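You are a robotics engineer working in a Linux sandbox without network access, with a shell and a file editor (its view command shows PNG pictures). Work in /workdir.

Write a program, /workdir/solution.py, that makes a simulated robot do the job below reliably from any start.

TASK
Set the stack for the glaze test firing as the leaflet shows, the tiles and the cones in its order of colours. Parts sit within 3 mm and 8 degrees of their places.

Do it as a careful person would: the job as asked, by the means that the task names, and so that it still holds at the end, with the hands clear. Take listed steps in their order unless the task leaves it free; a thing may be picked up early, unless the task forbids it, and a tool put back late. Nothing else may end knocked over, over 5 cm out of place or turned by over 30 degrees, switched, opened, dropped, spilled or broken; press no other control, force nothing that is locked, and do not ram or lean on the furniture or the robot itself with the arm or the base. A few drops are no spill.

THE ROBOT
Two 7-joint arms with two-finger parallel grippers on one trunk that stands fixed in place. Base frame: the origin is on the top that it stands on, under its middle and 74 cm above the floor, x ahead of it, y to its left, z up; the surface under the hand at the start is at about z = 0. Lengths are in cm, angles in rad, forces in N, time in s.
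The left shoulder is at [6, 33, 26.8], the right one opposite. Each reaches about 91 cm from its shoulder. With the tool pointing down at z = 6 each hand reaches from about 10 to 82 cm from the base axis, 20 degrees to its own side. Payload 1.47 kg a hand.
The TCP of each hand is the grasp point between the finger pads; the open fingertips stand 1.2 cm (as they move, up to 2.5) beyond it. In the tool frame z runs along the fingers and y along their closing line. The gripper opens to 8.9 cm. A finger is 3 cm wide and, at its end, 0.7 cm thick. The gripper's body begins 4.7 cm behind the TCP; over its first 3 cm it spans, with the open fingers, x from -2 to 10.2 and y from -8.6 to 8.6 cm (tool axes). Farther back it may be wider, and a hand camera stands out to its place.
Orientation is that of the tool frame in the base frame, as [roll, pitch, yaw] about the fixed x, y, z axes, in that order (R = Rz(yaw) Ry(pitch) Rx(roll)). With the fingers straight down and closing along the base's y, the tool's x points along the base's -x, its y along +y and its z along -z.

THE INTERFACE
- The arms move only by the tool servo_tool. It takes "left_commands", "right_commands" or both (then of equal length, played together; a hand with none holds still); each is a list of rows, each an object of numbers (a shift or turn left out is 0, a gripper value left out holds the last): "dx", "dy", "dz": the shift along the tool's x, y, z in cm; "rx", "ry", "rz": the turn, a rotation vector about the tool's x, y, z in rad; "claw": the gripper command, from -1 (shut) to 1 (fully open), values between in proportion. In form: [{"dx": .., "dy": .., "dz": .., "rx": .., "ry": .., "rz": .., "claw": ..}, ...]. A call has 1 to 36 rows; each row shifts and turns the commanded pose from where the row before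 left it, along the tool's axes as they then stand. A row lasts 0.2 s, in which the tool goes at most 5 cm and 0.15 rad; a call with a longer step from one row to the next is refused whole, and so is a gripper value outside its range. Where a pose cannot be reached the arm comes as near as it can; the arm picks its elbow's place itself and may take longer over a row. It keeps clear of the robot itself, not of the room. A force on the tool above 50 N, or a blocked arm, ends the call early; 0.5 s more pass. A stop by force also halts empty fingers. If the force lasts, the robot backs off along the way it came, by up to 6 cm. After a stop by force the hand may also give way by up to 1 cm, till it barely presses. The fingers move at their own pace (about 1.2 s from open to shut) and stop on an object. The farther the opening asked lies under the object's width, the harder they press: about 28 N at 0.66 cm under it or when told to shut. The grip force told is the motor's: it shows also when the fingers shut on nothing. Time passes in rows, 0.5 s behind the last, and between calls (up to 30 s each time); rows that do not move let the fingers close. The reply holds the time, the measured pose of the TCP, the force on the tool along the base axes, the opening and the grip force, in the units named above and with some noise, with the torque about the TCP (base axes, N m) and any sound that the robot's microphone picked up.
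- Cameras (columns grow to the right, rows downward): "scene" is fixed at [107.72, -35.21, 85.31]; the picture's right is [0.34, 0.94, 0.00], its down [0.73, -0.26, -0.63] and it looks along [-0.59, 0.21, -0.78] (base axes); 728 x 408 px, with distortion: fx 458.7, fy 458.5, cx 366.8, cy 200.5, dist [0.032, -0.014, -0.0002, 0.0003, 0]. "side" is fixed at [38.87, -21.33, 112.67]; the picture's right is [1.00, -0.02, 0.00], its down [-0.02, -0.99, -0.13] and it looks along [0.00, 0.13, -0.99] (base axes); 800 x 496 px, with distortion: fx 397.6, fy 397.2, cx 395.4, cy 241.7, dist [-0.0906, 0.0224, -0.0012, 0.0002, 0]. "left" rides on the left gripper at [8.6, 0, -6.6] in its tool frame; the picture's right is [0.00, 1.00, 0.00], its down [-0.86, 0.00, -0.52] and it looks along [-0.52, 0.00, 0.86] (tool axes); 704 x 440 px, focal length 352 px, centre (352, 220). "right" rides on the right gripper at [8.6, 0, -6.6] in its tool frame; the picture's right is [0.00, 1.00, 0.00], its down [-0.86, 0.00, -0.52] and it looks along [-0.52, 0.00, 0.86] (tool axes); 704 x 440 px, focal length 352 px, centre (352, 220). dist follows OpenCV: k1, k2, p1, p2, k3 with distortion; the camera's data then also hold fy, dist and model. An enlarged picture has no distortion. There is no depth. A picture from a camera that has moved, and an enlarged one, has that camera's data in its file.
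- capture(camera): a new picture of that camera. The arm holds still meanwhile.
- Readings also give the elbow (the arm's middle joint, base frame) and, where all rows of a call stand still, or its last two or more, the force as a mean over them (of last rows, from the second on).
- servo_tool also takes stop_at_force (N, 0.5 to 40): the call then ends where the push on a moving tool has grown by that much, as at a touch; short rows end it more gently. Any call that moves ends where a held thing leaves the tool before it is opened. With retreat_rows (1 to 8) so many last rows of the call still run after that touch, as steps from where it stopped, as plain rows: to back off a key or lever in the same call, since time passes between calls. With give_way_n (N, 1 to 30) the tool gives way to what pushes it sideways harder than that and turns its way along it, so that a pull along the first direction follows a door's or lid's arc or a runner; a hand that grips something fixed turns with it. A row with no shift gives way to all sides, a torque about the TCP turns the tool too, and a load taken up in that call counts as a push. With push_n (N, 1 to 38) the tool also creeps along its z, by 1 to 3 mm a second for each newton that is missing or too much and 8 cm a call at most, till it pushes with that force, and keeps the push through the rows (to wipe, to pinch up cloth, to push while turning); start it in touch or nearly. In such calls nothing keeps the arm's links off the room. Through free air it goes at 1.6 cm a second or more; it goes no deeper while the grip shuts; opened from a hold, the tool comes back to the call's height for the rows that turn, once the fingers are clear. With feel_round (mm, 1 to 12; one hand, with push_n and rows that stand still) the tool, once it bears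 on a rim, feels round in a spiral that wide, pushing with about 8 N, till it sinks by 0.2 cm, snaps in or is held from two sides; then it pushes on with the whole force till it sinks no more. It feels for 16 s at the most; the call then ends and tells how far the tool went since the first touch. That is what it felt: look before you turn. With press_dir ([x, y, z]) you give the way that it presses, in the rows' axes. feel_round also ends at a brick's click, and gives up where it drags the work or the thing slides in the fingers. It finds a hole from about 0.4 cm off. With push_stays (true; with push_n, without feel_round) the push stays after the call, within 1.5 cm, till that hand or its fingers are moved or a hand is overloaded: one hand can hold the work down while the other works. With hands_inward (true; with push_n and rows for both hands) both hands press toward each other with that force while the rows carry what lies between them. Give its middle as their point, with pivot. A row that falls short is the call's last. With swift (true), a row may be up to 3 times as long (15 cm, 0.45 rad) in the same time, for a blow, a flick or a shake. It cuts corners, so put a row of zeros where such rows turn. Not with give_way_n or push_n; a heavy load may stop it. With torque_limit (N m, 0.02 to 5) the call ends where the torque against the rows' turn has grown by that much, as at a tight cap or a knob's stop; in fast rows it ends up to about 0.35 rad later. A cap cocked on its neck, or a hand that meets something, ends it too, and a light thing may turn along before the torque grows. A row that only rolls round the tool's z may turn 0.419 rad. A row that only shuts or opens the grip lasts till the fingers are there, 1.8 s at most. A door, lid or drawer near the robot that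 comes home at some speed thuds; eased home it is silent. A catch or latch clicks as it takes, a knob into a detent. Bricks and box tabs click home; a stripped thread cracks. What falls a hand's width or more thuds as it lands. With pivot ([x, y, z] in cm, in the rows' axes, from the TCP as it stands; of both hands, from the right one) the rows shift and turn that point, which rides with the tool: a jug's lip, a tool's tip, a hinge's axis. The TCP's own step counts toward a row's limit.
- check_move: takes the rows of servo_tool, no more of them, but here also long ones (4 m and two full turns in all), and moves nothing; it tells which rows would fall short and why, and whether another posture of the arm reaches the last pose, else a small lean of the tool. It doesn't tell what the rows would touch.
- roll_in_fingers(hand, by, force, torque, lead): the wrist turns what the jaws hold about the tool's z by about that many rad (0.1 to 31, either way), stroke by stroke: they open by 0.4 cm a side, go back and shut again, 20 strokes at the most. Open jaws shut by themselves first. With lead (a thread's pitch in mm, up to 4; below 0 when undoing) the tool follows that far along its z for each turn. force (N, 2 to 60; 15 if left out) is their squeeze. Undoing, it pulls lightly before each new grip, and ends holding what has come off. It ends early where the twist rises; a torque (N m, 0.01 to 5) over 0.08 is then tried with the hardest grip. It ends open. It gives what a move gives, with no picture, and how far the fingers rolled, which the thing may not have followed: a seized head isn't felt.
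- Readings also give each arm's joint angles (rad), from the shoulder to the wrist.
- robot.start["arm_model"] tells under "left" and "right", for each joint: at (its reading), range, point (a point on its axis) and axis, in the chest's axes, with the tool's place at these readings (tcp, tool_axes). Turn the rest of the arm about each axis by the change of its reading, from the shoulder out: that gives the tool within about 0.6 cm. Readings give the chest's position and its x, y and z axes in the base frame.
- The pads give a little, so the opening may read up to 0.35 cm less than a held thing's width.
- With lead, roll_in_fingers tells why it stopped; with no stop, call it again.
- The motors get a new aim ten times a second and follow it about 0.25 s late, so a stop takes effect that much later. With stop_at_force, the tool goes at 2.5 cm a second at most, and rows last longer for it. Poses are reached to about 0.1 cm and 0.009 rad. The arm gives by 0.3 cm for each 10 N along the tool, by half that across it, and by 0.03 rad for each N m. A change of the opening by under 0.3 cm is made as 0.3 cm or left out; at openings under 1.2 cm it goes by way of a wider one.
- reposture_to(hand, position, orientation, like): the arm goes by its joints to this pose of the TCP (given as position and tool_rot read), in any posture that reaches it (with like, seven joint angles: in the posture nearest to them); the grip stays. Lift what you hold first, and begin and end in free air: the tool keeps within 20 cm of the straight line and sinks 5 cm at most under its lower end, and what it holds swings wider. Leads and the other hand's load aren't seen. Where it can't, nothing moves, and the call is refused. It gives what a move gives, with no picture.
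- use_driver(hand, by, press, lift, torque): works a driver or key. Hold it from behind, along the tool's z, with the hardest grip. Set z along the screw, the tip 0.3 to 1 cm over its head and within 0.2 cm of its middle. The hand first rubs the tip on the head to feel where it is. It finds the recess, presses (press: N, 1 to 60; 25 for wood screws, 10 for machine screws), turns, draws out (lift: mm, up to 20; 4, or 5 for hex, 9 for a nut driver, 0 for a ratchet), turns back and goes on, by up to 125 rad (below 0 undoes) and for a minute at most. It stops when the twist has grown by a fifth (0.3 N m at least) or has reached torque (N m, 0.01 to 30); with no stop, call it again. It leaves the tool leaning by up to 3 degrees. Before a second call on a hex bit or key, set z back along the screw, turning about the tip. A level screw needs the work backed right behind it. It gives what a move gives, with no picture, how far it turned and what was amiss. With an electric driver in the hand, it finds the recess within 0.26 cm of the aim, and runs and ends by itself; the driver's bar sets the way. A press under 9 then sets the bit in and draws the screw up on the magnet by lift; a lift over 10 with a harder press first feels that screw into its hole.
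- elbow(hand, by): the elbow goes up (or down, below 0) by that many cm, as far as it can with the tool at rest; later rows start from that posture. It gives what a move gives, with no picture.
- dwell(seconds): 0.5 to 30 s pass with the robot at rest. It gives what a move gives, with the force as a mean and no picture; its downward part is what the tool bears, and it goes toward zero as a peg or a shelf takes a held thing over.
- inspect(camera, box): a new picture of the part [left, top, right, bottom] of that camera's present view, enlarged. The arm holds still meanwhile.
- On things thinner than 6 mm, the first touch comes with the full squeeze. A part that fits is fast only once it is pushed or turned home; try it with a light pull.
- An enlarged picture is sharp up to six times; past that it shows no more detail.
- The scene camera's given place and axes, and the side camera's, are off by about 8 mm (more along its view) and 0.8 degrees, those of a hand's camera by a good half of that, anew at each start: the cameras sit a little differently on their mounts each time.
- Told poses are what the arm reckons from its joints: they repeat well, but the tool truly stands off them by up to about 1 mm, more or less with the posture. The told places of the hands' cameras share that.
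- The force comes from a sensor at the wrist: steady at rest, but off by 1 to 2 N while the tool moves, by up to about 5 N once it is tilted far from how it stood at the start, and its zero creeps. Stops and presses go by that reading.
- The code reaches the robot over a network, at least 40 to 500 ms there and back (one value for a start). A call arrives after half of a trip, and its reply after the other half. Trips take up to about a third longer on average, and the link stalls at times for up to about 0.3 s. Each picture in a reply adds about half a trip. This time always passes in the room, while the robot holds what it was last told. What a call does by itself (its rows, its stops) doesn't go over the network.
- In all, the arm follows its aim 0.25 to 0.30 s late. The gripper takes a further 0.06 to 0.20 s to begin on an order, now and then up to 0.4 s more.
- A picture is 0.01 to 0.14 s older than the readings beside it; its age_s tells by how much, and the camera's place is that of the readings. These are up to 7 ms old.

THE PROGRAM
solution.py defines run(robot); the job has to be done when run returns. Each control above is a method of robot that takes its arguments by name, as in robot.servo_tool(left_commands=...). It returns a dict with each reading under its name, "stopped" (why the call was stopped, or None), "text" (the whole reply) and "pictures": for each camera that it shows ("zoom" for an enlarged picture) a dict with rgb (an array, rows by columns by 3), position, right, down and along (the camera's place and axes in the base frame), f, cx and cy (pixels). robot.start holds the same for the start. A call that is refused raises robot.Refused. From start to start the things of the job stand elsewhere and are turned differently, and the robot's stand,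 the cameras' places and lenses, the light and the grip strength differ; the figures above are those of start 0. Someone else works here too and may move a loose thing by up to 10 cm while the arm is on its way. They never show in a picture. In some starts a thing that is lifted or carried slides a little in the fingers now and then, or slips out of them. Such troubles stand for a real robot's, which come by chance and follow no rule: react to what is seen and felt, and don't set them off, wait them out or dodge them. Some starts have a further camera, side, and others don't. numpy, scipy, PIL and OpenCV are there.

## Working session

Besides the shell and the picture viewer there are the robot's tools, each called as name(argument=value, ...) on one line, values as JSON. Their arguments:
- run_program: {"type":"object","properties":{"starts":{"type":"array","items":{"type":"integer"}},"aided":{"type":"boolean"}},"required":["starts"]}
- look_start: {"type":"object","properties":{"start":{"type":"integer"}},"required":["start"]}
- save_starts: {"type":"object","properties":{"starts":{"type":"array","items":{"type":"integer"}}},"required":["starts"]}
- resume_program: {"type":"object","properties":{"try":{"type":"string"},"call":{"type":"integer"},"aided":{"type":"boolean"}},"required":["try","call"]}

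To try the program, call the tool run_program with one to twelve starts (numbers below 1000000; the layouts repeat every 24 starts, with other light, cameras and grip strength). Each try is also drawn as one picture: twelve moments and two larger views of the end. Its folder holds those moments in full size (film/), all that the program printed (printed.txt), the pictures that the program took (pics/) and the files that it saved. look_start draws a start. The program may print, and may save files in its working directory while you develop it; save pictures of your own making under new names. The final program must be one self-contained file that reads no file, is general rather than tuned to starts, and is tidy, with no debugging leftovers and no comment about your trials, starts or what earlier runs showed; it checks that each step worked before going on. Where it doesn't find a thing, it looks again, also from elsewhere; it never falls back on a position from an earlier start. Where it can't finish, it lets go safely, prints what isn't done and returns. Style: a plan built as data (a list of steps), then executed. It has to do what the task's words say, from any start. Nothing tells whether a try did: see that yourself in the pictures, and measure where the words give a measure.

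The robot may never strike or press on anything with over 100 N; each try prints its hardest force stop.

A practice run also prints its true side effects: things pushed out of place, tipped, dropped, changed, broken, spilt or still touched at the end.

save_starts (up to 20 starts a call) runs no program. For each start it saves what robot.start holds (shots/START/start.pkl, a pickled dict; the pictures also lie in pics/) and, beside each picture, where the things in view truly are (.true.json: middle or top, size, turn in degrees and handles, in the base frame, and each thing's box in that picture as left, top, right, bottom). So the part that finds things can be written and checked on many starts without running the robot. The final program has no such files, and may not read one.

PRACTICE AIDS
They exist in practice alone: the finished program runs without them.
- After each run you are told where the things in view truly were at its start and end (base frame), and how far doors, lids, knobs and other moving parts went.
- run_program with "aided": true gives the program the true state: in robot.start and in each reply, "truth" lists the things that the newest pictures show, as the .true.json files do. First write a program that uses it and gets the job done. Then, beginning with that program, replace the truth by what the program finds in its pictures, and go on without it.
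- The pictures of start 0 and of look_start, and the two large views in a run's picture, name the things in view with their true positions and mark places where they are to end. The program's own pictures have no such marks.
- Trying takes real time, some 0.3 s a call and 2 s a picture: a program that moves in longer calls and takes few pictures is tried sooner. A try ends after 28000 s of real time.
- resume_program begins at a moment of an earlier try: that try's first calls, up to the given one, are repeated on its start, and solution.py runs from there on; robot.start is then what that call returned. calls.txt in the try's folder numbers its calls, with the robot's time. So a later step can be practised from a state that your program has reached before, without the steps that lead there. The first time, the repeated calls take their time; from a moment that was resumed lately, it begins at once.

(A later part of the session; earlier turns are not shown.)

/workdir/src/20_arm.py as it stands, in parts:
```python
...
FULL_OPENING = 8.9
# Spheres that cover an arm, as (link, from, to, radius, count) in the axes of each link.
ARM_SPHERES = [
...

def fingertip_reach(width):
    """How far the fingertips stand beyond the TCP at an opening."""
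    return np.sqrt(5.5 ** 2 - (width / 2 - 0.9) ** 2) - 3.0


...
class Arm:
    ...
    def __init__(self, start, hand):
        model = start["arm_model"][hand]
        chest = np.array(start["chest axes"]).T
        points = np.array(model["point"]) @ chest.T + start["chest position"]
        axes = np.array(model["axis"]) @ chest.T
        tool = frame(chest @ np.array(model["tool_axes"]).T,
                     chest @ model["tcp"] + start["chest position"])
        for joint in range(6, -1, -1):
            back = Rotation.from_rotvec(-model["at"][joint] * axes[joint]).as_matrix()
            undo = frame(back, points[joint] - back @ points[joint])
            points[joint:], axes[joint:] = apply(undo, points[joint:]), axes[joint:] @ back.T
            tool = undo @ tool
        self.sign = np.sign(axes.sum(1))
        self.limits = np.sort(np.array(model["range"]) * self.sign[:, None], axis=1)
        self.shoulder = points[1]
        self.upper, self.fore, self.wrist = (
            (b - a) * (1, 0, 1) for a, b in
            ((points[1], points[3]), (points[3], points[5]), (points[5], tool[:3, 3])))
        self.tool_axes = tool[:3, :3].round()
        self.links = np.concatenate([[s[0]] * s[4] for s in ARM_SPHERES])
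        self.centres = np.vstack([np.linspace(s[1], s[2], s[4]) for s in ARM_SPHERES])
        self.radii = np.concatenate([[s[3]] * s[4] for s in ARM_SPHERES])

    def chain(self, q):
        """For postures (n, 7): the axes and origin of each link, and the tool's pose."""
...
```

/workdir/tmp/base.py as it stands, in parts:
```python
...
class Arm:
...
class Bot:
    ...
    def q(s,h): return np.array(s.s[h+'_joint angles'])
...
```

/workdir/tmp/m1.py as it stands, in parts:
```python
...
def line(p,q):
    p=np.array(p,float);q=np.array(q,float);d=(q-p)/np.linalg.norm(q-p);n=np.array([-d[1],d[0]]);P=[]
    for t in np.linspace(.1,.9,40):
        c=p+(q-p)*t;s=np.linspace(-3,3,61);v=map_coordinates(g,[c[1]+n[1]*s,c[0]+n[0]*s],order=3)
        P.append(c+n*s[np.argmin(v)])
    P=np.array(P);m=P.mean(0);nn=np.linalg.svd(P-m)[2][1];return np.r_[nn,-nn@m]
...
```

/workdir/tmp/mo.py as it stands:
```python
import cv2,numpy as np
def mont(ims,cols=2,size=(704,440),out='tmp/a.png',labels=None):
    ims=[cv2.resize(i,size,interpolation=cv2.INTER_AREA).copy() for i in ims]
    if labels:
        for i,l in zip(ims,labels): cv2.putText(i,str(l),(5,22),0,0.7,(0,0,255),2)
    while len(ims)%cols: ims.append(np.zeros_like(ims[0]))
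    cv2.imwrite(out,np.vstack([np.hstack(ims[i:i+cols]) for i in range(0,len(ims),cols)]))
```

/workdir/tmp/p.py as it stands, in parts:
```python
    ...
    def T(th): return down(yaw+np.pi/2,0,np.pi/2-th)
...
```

```bash
cd /workdir && python - <<'E'
import pickle,sys,cv2,numpy as np
sys.path.insert(0,'tmp')
from mo import mont
for r in ('006_start0','007_start2'):
    O=pickle.load(open(f'runs/{r}/O.pkl','rb'))
    print(r,type(O),list(O.keys()) if isinstance(O,dict) else len(O))
E
ls runs/006_start0 runs/006_start0/pics runs/007_start2 runs/007_start2/pics runs/005_start0/pics; cat shots/0/pics/000_scene.true.json | head -c 1500; cat shots/0/pics/000_left.json
```

```text
006_start0 <class 'dict'> ['leaf', 'above', 'final', 's3', 'ext1', 'ext2', 'set1', 'til1', 'til2', 'pro1', 'pro2', 'cup1', 'cup2', 'con1', 'con2', 'pla1', 'top1']
007_start2 <class 'dict'> ['a1', 'a0', 'a-0.8', 'b1', 'rest1', 'rest2', 'pre', 'in', 'shut', 'arc2', 'arc4', 'up', 'level', 'later']
runs/005_start0/pics:
000_left.json
000_left.png
000_right.json
000_right.png
000_scene.json
000_scene.png
000_side.json
000_side.png
002_right.json
002_right.png
004_right.json
004_right.png
005_zoom.json
005_zoom.png
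009_left.json
009_left.png

runs/006_start0:
O.pkl
calls.txt
film
film.png
pics
printed.txt
solution.py

runs/006_start0/pics:
000_left.json
000_left.png
000_right.json
000_right.png
000_scene.json
000_scene.png
000_side.json
000_side.png
002_left.json
002_left.png
003_zoom.json
003_zoom.png
004_zoom.json
004_zoom.png
005_zoom.json
005_zoom.png
010_left.json
010_left.png
011_zoom.json
011_zoom.png
015_left.json
015_left.png
016_zoom.json
016_zoom.png
021_left.json
021_left.png
022_zoom.json
022_zoom.png
025_left.json
025_left.png
026_zoom.json
026_zoom.png
032_left.json
032_left.png
033_zoom.json
033_zoom.png
037_right.json
037_right.png
038_zoom.json
038_zoom.png
042_right.json
042_right.png
043_zoom.json
043_zoom.png
050_right.json
050_right.png
051_zoom.json
051_zoom.png
056_right.json
056_right.png
057_zoom.json
057_zoom.png
062_right.json
062_right.png
063_zoom.json
063_zoom.png

runs/007_start2:
O.pkl
calls.txt
film
film.png
pics
printed.txt
solution.py

runs/007_start2/pics:
000_left.json
000_left.png
000_right.json
000_right.png
000_scene.json
000_scene.png
000_side.json
000_side.png
008_left.json
008_left.png
011_left.json
011_left.png
015_left.json
015_left.png
019_left.json
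019_left.png
024_left.json
024_left.png
028_left.json
028_left.png
029_zoom.json
029_zoom.png
035_left.json
035_left.png
036_zoom.json
036_zoom.png
042_left.json
042_left.png
043_zoom.json
043_zoom.png
047_left.json
047_left.png
048_zoom.json
048_zoom.png
052_left.json
052_left.png
053_zoom.json
053_zoom.png
058_left.json
058_left.png
059_zoom.json
059_zoom.png
064_left.json
064_left.png
065_zoom.json
065_zoom.png
069_left.json
069_left.png
070_zoom.json
070_zoom.png
073_left.json
073_left.png
074_zoom.json
074_zoom.png
079_left.json
079_left.png
080_zoom.json
080_zoom.png
{"time_s": 0.0, "things": [{"name": "marked bottom shelf", "centre": [35.4, -5.6, 0.8], "size": [22.0, 18.0, 1.6], "yaw": 92.0, "tilt": 0, "foot_top_z": [0.0, 1.6], "box": [327, 137, 434, 213]}, {"name": "spigot prop", "centre": [5.8, -7.4, 3.0], "size": [3.0, 3.0, 5.9], "yaw": -79.0, "tilt": 0, "foot_top_z": [0.0, 5.9], "box": [332, 88, 343, 108]}, {"name": "prop extension", "centre": [49.5, 15.2, 1.4], "size": [3.0, 3.0, 2.8], "yaw": 164.0, "tilt": 0, "foot_top_z": [0.0, 2.8], "box": [472, 182, 486, 198]}, {"name": "spigot prop", "centre": [31.4, -24.9, 3.0], "size": [3.0, 3.0, 5.9], "yaw": -48.0, "tilt": 0, "foot_top_z": [0.0, 5.9], "box": [293, 164, 307, 187]}, {"name": "prop extension", "centre": [9.3, -14.5, 1.4], "size": [3.0, 3.0, 2.8], "yaw": 173.0, "tilt": 0, "foot_top_z": [0.0, 2.8], "box": [311, 107, 323, 121]}, {"name": "spigot prop", "centre": [3.7, 7.9, 3.0], "size": [3.0, 3.0, 5.9], "yaw": 34.0, "tilt": 0, "foot_top_z": [0.0, 5.9], "box": [379, 73, 390, 94]}, {"name": "prop extension", "centre": [19.6, 29.1, 1.4], "size": [3.0, 3.0, 2.8], "yaw": 22.0, "tilt": 0, "foot_top_z": [0.0, 2.8], "box": [467, 97, 478, 111]}, {"name": "slotted tile setter", "centre": [15.6, 8.1, 1.0], "size": [15.0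, 3.4, 2.0], "yaw": 13.0, "tilt": 0, "foot_top_z": [0.0, 2.0], "box": [380, 93, 420, 132]}, {"name": "blue trial tile", "centre": [18.6, 15.3, 3.6], "size": [3.6, 0.8, 6.0], "yaw": -1.0, "tilt": 0, "foot_top_z": [0.6, 6.6], "box": [424, 93, 433, 116]}, {"name": "green trial ti{"position": [28.74, 11.53, 40.87], "right": [0.0013, 1.0, -0.0004], "down": [0.8561, -0.0009, 0.5169], "along": [0.5169, -0.001, -0.8561], "f": 352.1, "cx": 352.0, "cy": 220.0, "age_s": 0.045}
```

View /workdir/tmp/a.png

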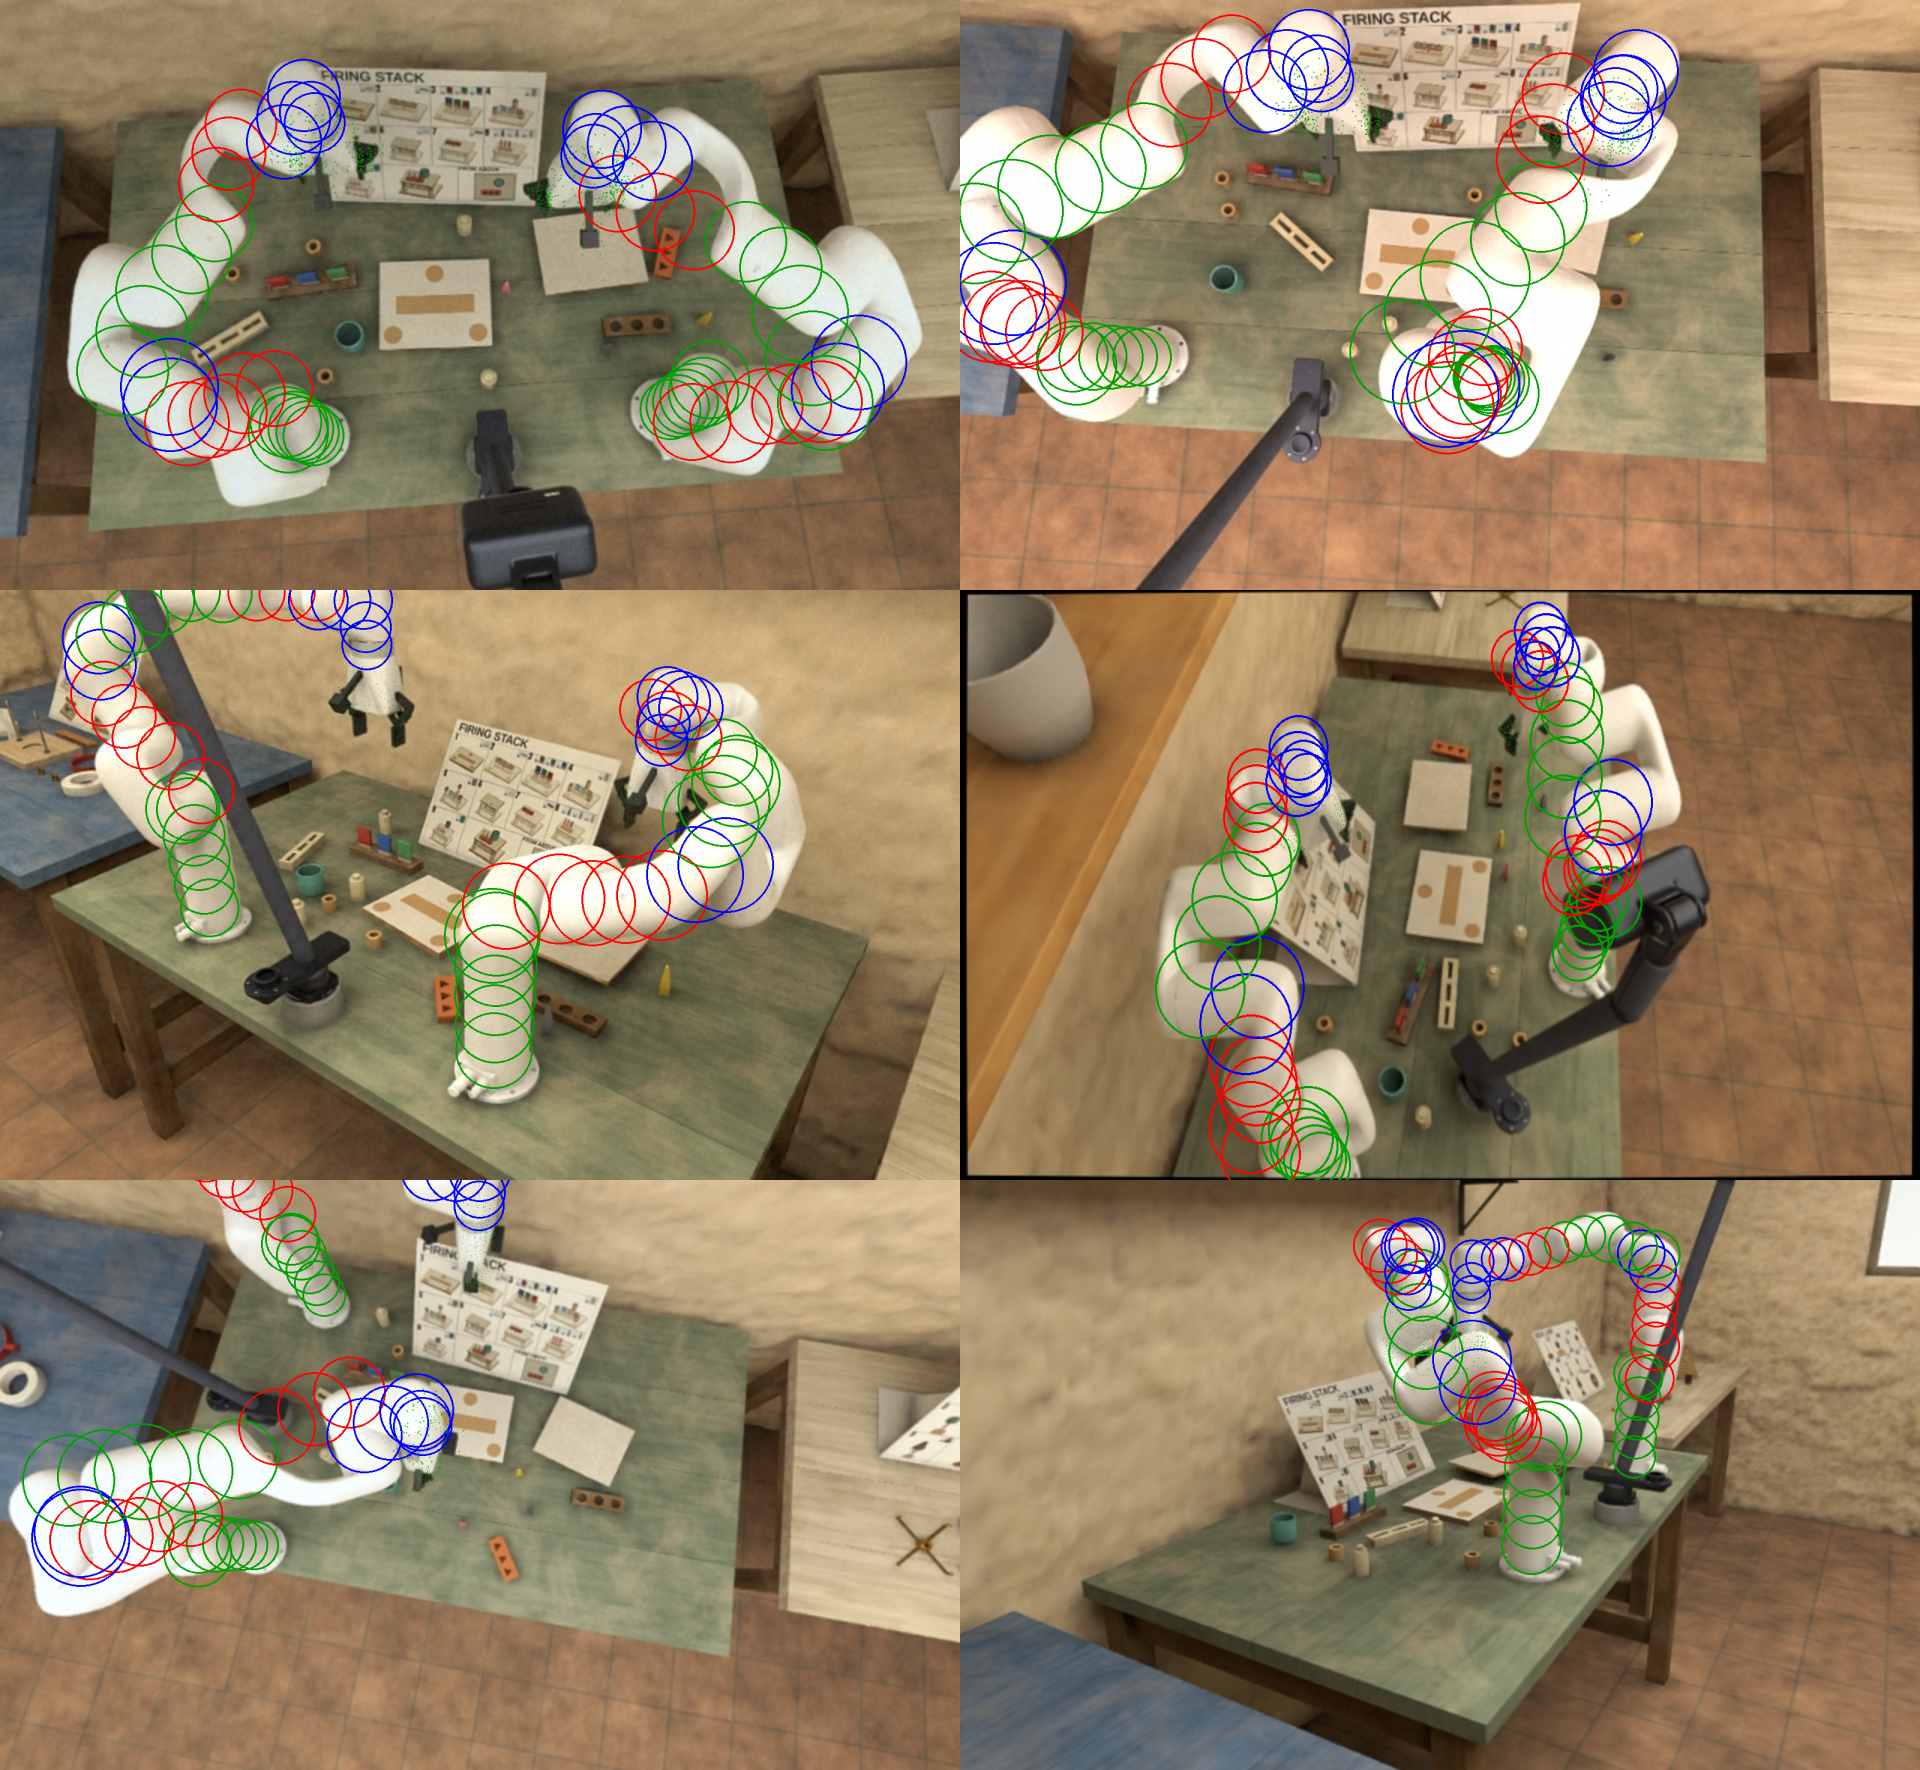

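```bash
cd /workdir && cat > tmp/t2.py <<'E'
import pickle,time
exec(''.join(open(f'src/{n}.py').read() for n in('00_head','10_geometry','20_arm')))
import sys;sys.path.insert(0,'tmp')
from mo import mont
rng={1:((-12,12),(-16,16),(-26,10)),2:((-12,12),(-16,16),(-10,24)),3:((-12,16),(-16,16),(14,40)),4:((-18,12),(-16,16),(-10,24)),5:((-12,12),(-16,16),(-22,10)),6:((-16,10),(-16,16),(-10,14))}
G={l:np.stack(np.meshgrid(*[np.arange(a,b+.1,1.) for a,b in r],indexing='ij'),-1) for l,r in rng.items()}
V={(l,h):np.zeros((2,)+G[l].shape[:3]) for l in G for h in HANDS}
for s in range(24):
  st=pickle.load(open(f'shots/{s}/start.pkl','rb'))
  for c in('scene','side'):
    if c not in st['pictures']: continue
    p=st['pictures'][c];im=p['rgb']
    K=np.array([[p['f'],0,p['cx']],[0,p['fy'],p['cy']],[0,0,1]]);im=cv2.undistort(im,K,np.array(p['dist']))
    f=cv2.GaussianBlur(im.astype(np.float32),(0,0),1)+1
    br=f[...,2]/f[...,0]; m=f.mean(2)>np.percentile(f.mean(2),97); ref=np.median(br[m])
    white=(br>ref*0.86)&(br<ref*1.15)&(f[...,1]<f[...,0]*1.06)&(f.mean(2)>100)
    unk=(f.mean(2)<75)&(br>0.9)|(f.mean(2)<3)
    for h in HANDS:
        a=Arm(st,h);q=np.array(st[h+'_joint angles'])*a.sign;R,O,T=a.chain(q[None])
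        for l in G:
            X=G[l].reshape(-1,3)@R[0,l-1].T+O[0,l-1];d=X-p['position'];z=d@p['along']
            u=(p['cx']+p['f']*(d@p['right'])/z).round().astype(int);v=(p['cy']+p['fy']*(d@p['down'])/z).round().astype(int)
            ok=(z>5)&(u>=0)&(v>=0)&(u<im.shape[1])&(v<im.shape[0]);u=u.clip(0,im.shape[1]-1);v=v.clip(0,im.shape[0]-1)
            ok&=~unk[v,u]
            V[l,h][0]+=(ok&white[v,u]).reshape(G[l].shape[:3]);V[l,h][1]+=ok.reshape(G[l].shape[:3])
pickle.dump((G,V),open('tmp/vox.pkl','wb'))
ims=[];lab=[]
for l in G:
  for h in HANDS:
    fr=V[l,h][0]/(V[l,h][1]+1)
    for ax,nm in((1,'x'),(0,'y')):
        m=fr.max(ax).T[::-1]
        im=cv2.applyColorMap(((m-.5)*2*255).clip(0,255).astype(np.uint8),cv2.COLORMAP_JET)
        im=cv2.resize(im,None,fx=8,fy=8,interpolation=cv2.INTER_NEAREST);can=np.zeros((300,270,3),np.uint8);can[:im.shape[0],:im.shape[1]]=im
        lo=rng[l][1-ax][0];top=rng[l][2][1]
        for g in range(-40,45,5):
            cv2.line(can,((g-lo)*8+4,0),((g-lo)*8+4,300),(255,255,255) if g==0 else (90,90,90),1);cv2.line(can,(0,(top-g)*8+4),(270,(top-g)*8+4),(255,255,255) if g==0 else (90,90,90),1)
        ims.append(can);lab.append(f'{l}{h[0]} {nm}z top{top}')
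mont(ims,8,(240,267),labels=lab)
E
python tmp/t2.py
```

```text
(no output)
```

View /workdir/tmp/a.png

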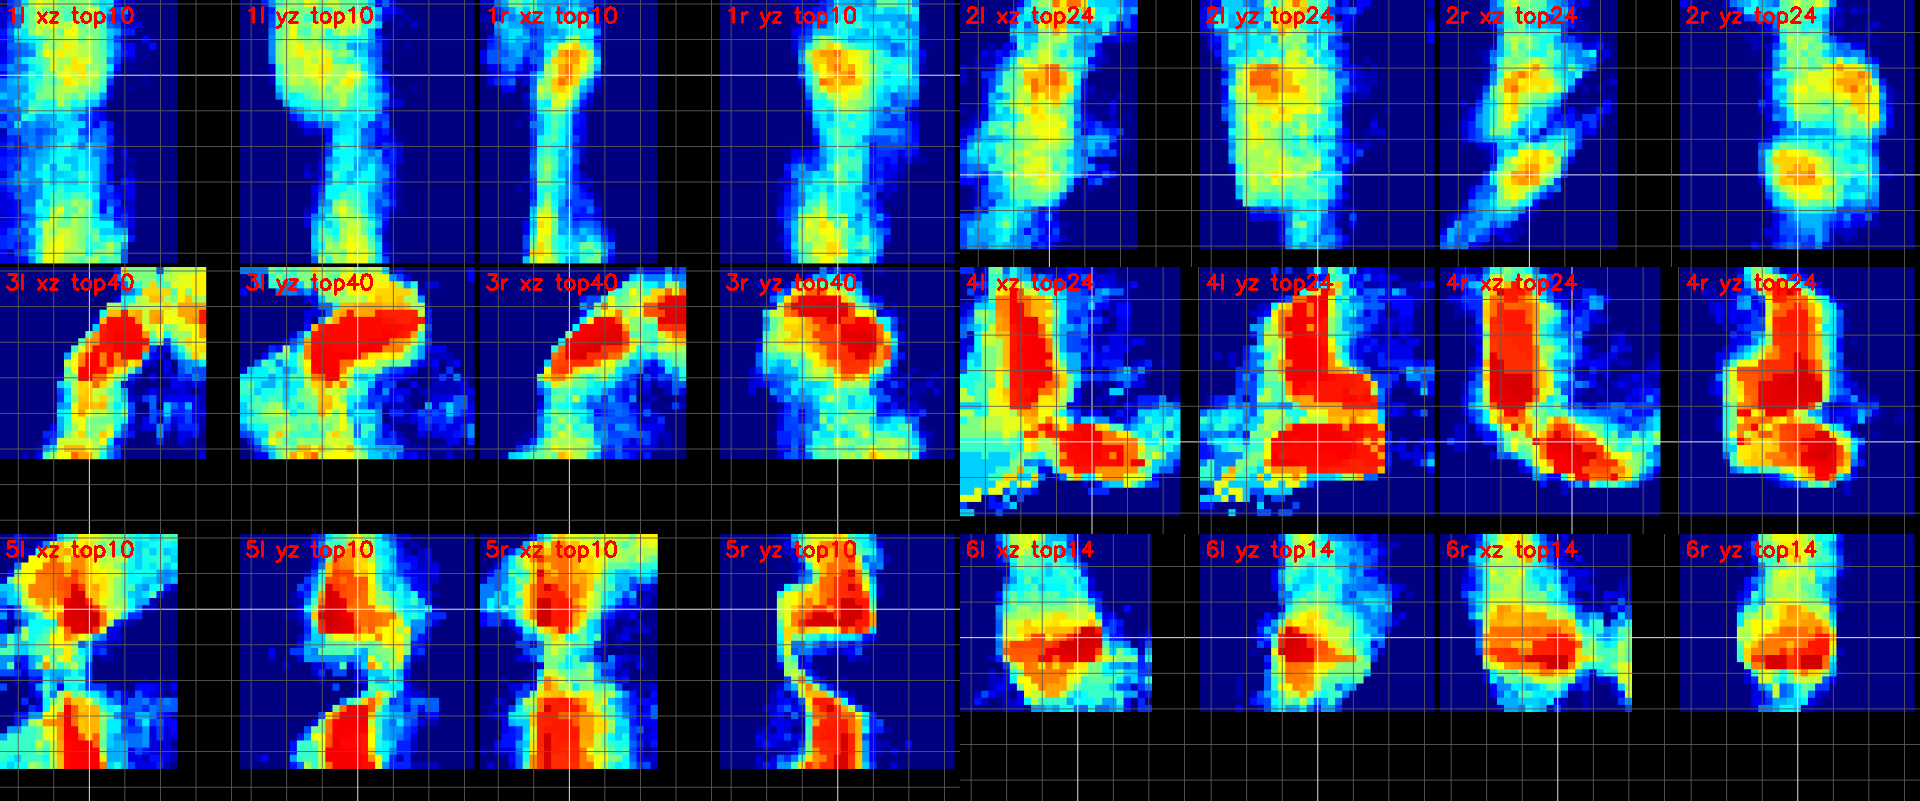

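```bash
cd /workdir && python - <<'E'
import re
s=open('src/20_arm.py').read()
a=s.index('# Spheres that cover'); b=s.index('def fingertip_reach')
s=s[:a]+'''# Spheres that cover the right arm, as (link, from, to, radius, count) in the axes of each
# link. The left arm is its mirror image.
ARM_SPHERES = [
    (1, (0, 0, -22), (0, 0, -6), 5.3, 4), (1, (0, -1, 0), (0, -1, 0), 6.0, 1),
    (2, (0, 7, 0), (0, 7, 11), 6.0, 3), (2, (0, 0, 12), (0, 0, 22), 5.3, 3),
    (3, (2.5, 1, 26), (5.25, 2, 29.3), 5.9, 2),
    (4, (0, -6, 0), (-7.75, -6, 7.5), 5.7, 3), (4, (-7.75, 0, 8), (-7.75, 0, 21), 5.0, 4),
    (5, (0, -4, -10), (0, -6, 0), 4.7, 3),
    (6, (0, 1, 0), (0, 1, 0), 5.0, 1), (6, (-7.6, 0, -4.5), (-7.6, 0, 8), 4.7, 4),
]


'''+s[b:]
s=s.replace("""        self.radii = np.concatenate""","""        self.centres[:, 1] *= 1 if hand == "right" else -1
        self.radii = np.concatenate""")
open('src/20_arm.py','w').write(s)
E
python tmp/t1.py
```

```text
152 221
[37.36 11.52 34.23] [37.38, 11.51, 34.18] [ 5.24746458 -0.         29.30928058] [-7.75302515  0.         34.25762324] [-7.59124263 -0.         24.67951416]
0.021853923797607422 51.0 1.3358203432289883e-11
1.5881332871003906e-07
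[ 39.47 -24.17  29.79] [39.48, -24.16, 29.73] [ 5.24965192 -0.         29.30157334] [-7.75246057  0.         34.25320426] [-7.59818653 -0.         24.68038361]
0.02521038055419922 67.0 1.1510792319313623e-11
1.2903652475415583e-06
```

View /workdir/tmp/a.png

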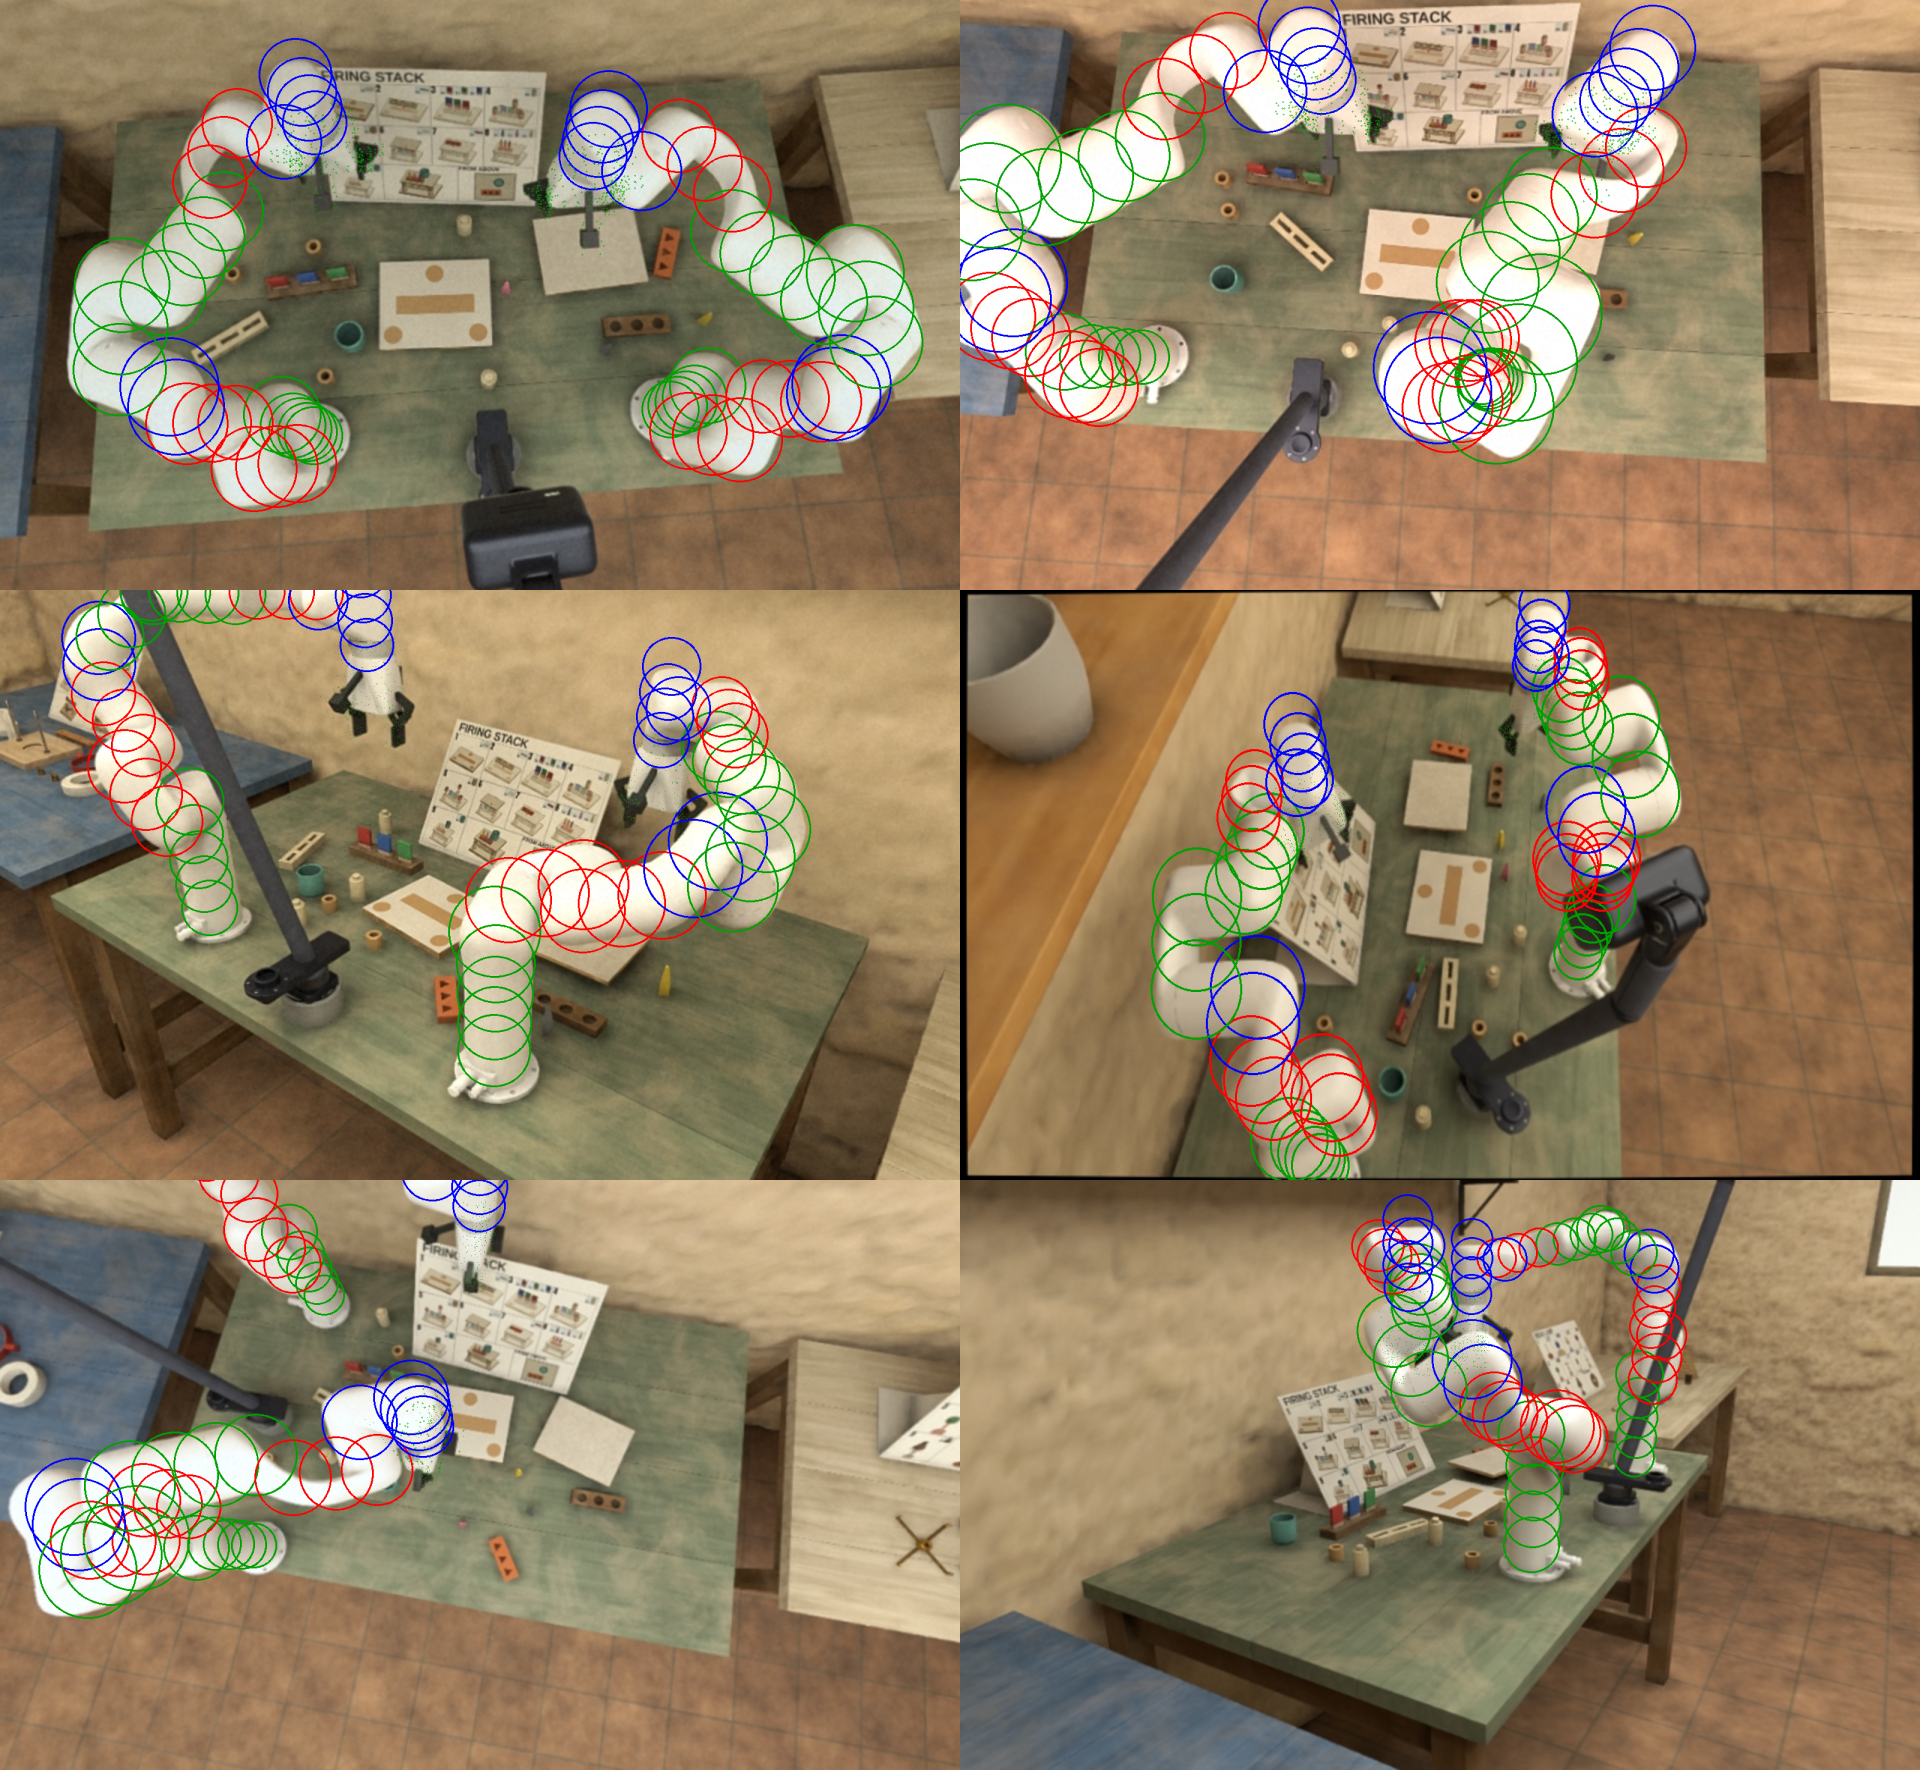

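```bash
cd /workdir && sed -i 's/(6, (-7.6, 0, -4.5), (-7.6, 0, 8), 4.7, 4)/(6, (-7.6, 0, -2), (-7.6, 0, 8), 4.7, 3)/' src/20_arm.py && python - <<'E'
import pickle,sys,cv2,numpy as np
sys.path.insert(0,'tmp')
from mo import mont
O=pickle.load(open(f'runs/006_start0/O.pkl','rb'))
ks=[k for k in O if O[k] is not None and k not in('leaf',)]
print({k:(O[k] is None) for k in O})
mont([O[k]['rgb'][...,::-1] for k in ks],4,(480,300),labels=ks)
E
```

```text
{'leaf': False, 'above': False, 'final': False, 's3': False, 'ext1': False, 'ext2': False, 'set1': False, 'til1': False, 'til2': False, 'pro1': False, 'pro2': False, 'cup1': True, 'cup2': False, 'con1': True, 'con2': False, 'pla1': True, 'top1': False}
```

View /workdir/tmp/a.png

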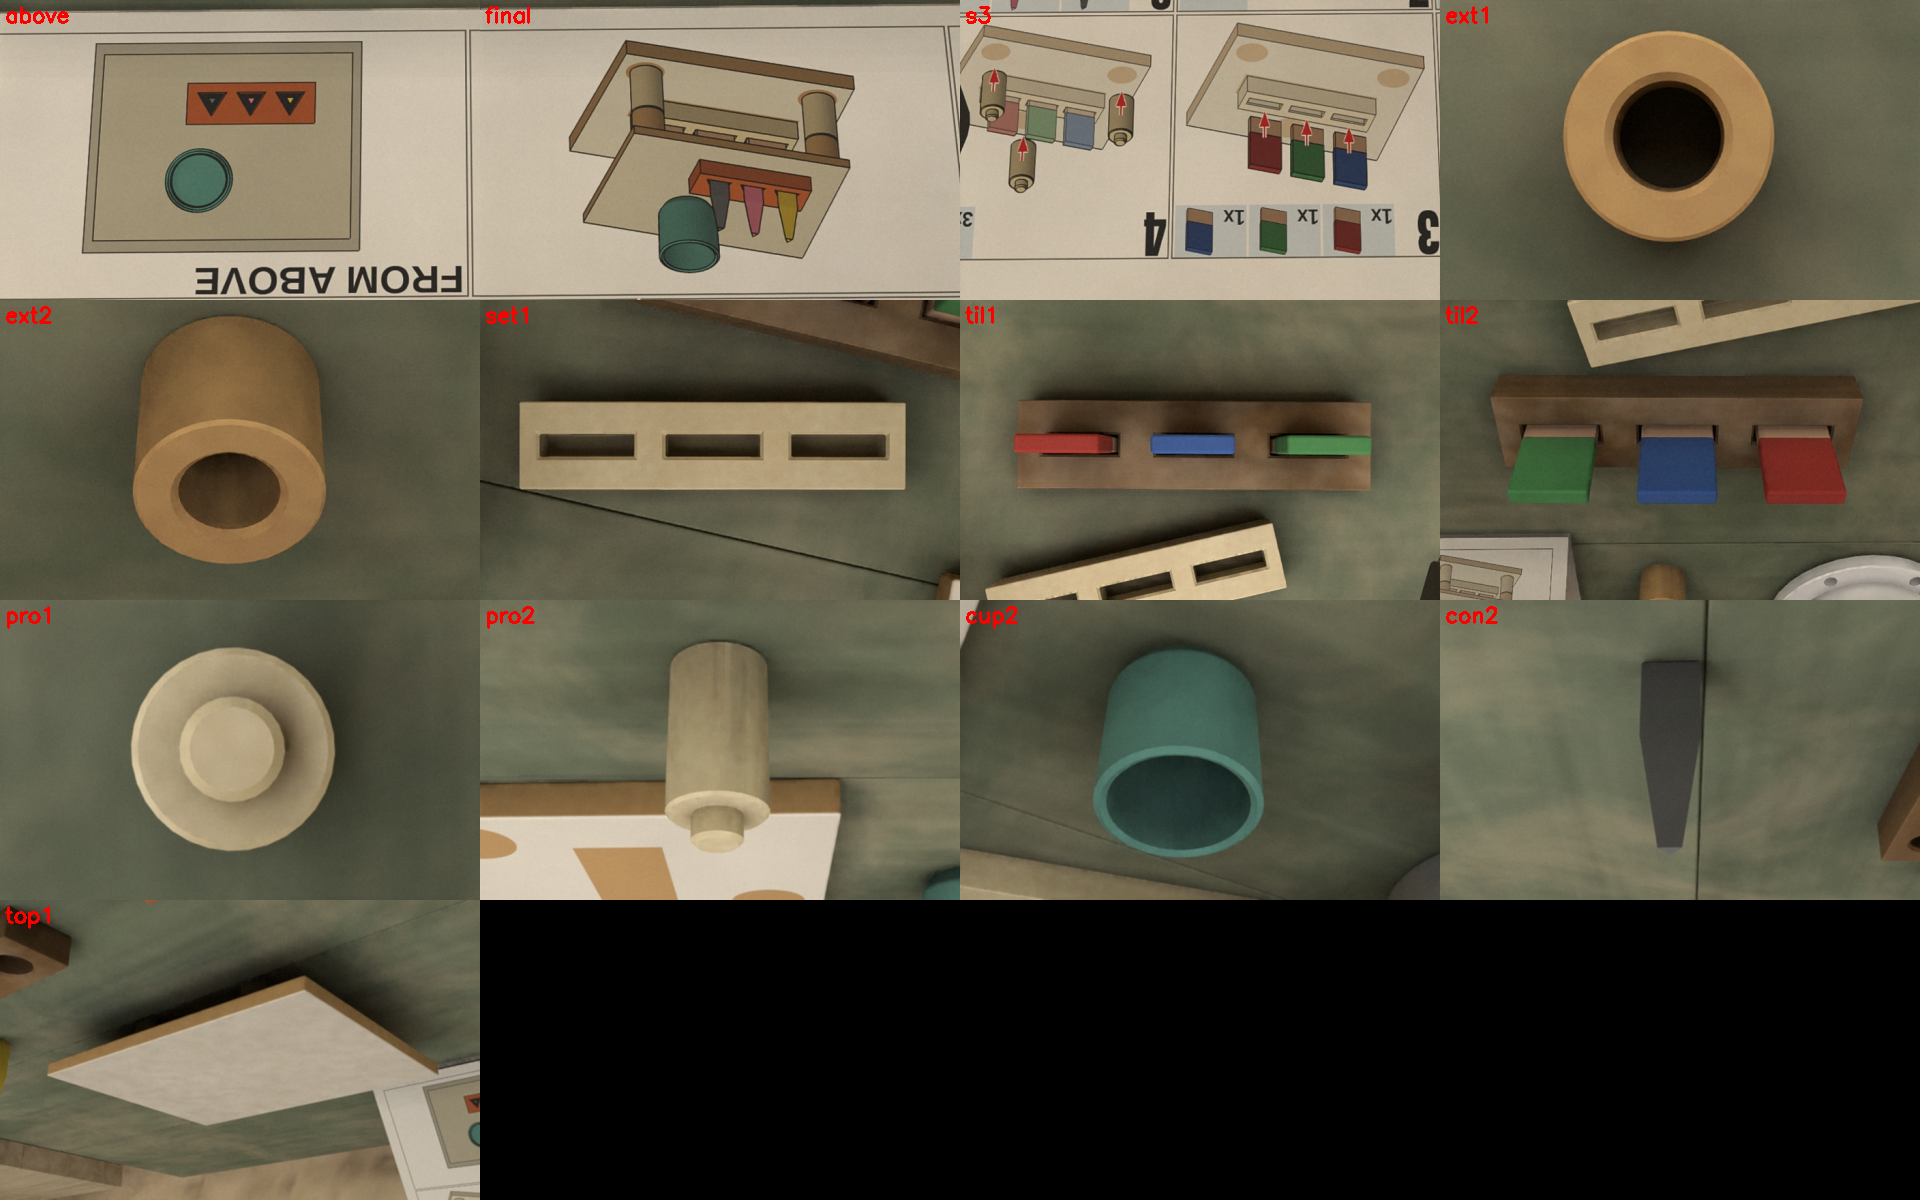

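```bash
cd /workdir && cat > tmp/t3.py <<'E'
import json,cv2,numpy as np,glob
for run,pairs in(('006_start0',[('002_left','003_zoom'),('002_left','005_zoom'),('010_left','011_zoom'),('021_left','022_zoom'),('025_left','026_zoom'),('037_right','038_zoom'),('056_right','057_zoom'),('062_right','063_zoom')]),('007_start2',[('028_left','029_zoom'),('035_left','036_zoom'),('079_left','080_zoom')])):
  for a,b in pairs:
    A,B=[cv2.imread(f'runs/{run}/pics/{n}.png').astype(np.float32) for n in(a,b)]
    ja,jb=[json.load(open(f'runs/{run}/pics/{n}.json')) for n in(a,b)]
    k=jb['f']/ja['f'];Bs=cv2.GaussianBlur(B,(0,0),0.5*k)
    # index coords assuming cx is in index coords
    u,v=np.meshgrid(np.arange(A.shape[1]),np.arange(A.shape[0]));U=(u-ja['cx'])*k+jb['cx'];V=(v-ja['cy'])*k+jb['cy']
    m=(U>10)&(U<B.shape[1]-10)&(V>10)&(V<B.shape[0]-10)
    best=[]
    for dx in np.arange(-1,1.01,.05):
      for dy in np.arange(-1,1.01,.05) if abs(dx)<2 else []:
        w=cv2.remap(Bs[...,1],(U[m][None,::7]+dx*k).astype(np.float32)[:,:30000],(V[m][None,::7]+dy*k).astype(np.float32)[:,:30000],1)[0]
        best.append((np.corrcoef(w,A[...,1][m][::7][:30000])[0,1],dx,dy))
    c,dx,dy=max(best)
    print(run,a,B.shape,'k %.2f shift %.2f %.2f expect(if +.5) %.2f c %.4f'%(k,dx,dy,.5-.5/k,c),'mean',A[m].mean(0).round(),B[10:-10,10:-10].reshape(-1,3).mean(0).round(),'same axes',ja['along']==jb['along'], 'all',A.reshape(-1,3).mean(0).round())
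print(jb)
E
python tmp/t3.py; python - <<'E'
import sys,cv2,glob
sys.path.insert(0,'/workdir/tmp')
from mo import mont
fs=[f'/workdir/runs/006_start0/pics/{n}.png' for n in('002_left','010_left','021_left','025_left','037_right','056_right')]+[f'/workdir/runs/007_start2/pics/{n}.png' for n in('008_left','019_left','035_left','047_left','069_left','079_left')]
mont([cv2.imread(f) for f in fs],3,(600,375),out='/workdir/tmp/a.png',labels=[f[-13:] for f in fs])
E
```

```text
006_start0 002_left (440, 704, 3) k 4.40 shift 0.55 0.50 expect(if +.5) 0.39 c 0.9767 mean [153. 177. 191.] [134. 156. 169.] same axes False all [121. 145. 156.]
006_start0 002_left (440, 704, 3) k 3.20 shift 0.75 0.35 expect(if +.5) 0.34 c 0.9786 mean [160. 184. 199.] [139. 160. 173.] same axes False all [121. 145. 156.]
006_start0 010_left (440, 704, 3) k 7.18 shift 0.45 0.25 expect(if +.5) 0.43 c 0.9915 mean [ 80. 109. 119.] [ 69.  93. 103.] same axes False all [114. 139. 147.]
006_start0 021_left (440, 704, 3) k 2.85 shift 0.20 0.40 expect(if +.5) 0.32 c 0.9882 mean [ 85. 111. 119.] [68. 89. 97.] same axes False all [ 86. 107. 113.]
006_start0 025_left (440, 704, 3) k 2.26 shift 0.25 0.30 expect(if +.5) 0.28 c 0.9933 mean [ 77. 100. 109.] [ 71.  93. 101.] same axes False all [ 95. 119. 125.]
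006_start0 037_right (440, 704, 3) k 7.18 shift 0.35 0.45 expect(if +.5) 0.43 c 0.9847 mean [ 99. 124. 127.] [ 79. 101. 103.] same axes True all [103. 128. 140.]
006_start0 056_right (440, 704, 3) k 3.57 shift 0.40 0.10 expect(if +.5) 0.36 c 0.9906 mean [106. 132. 131.] [ 81. 102. 101.] same axes True all [ 98. 125. 138.]
006_start0 062_right (440, 704, 3) k 2.82 shift 0.40 0.45 expect(if +.5) 0.32 c 0.9967 mean [114. 139. 147.] [ 89. 109. 116.] same axes True all [115. 141. 152.]
007_start2 028_left (440, 704, 3) k 2.31 shift 0.30 0.25 expect(if +.5) 0.28 c 0.9922 mean [ 75. 101. 121.] [ 76. 103. 123.] same axes False all [ 94. 121. 143.]
007_start2 035_left (440, 704, 3) k 2.20 shift 0.30 0.25 expect(if +.5) 0.27 c 0.9935 mean [ 74. 100. 122.] [ 77. 105. 128.] same axes True all [ 84. 111. 134.]
007_start2 079_left (440, 704, 3) k 2.18 shift 0.30 0.20 expect(if +.5) 0.27 c 0.9891 mean [ 70.  95. 116.] [ 70.  96. 117.] same axes True all [ 77. 101. 122.]
{'position': [18.45, -0.18, 5.32], 'right': [0.8265, 0.5629, -0.0035], 'down': [0.0586, -0.0798, 0.9951], 'along': [0.5599, -0.8227, -0.099], 'f': 767.0, 'cx': 384.7, 'cy': 152.5, 'age_s': 0.03}
```

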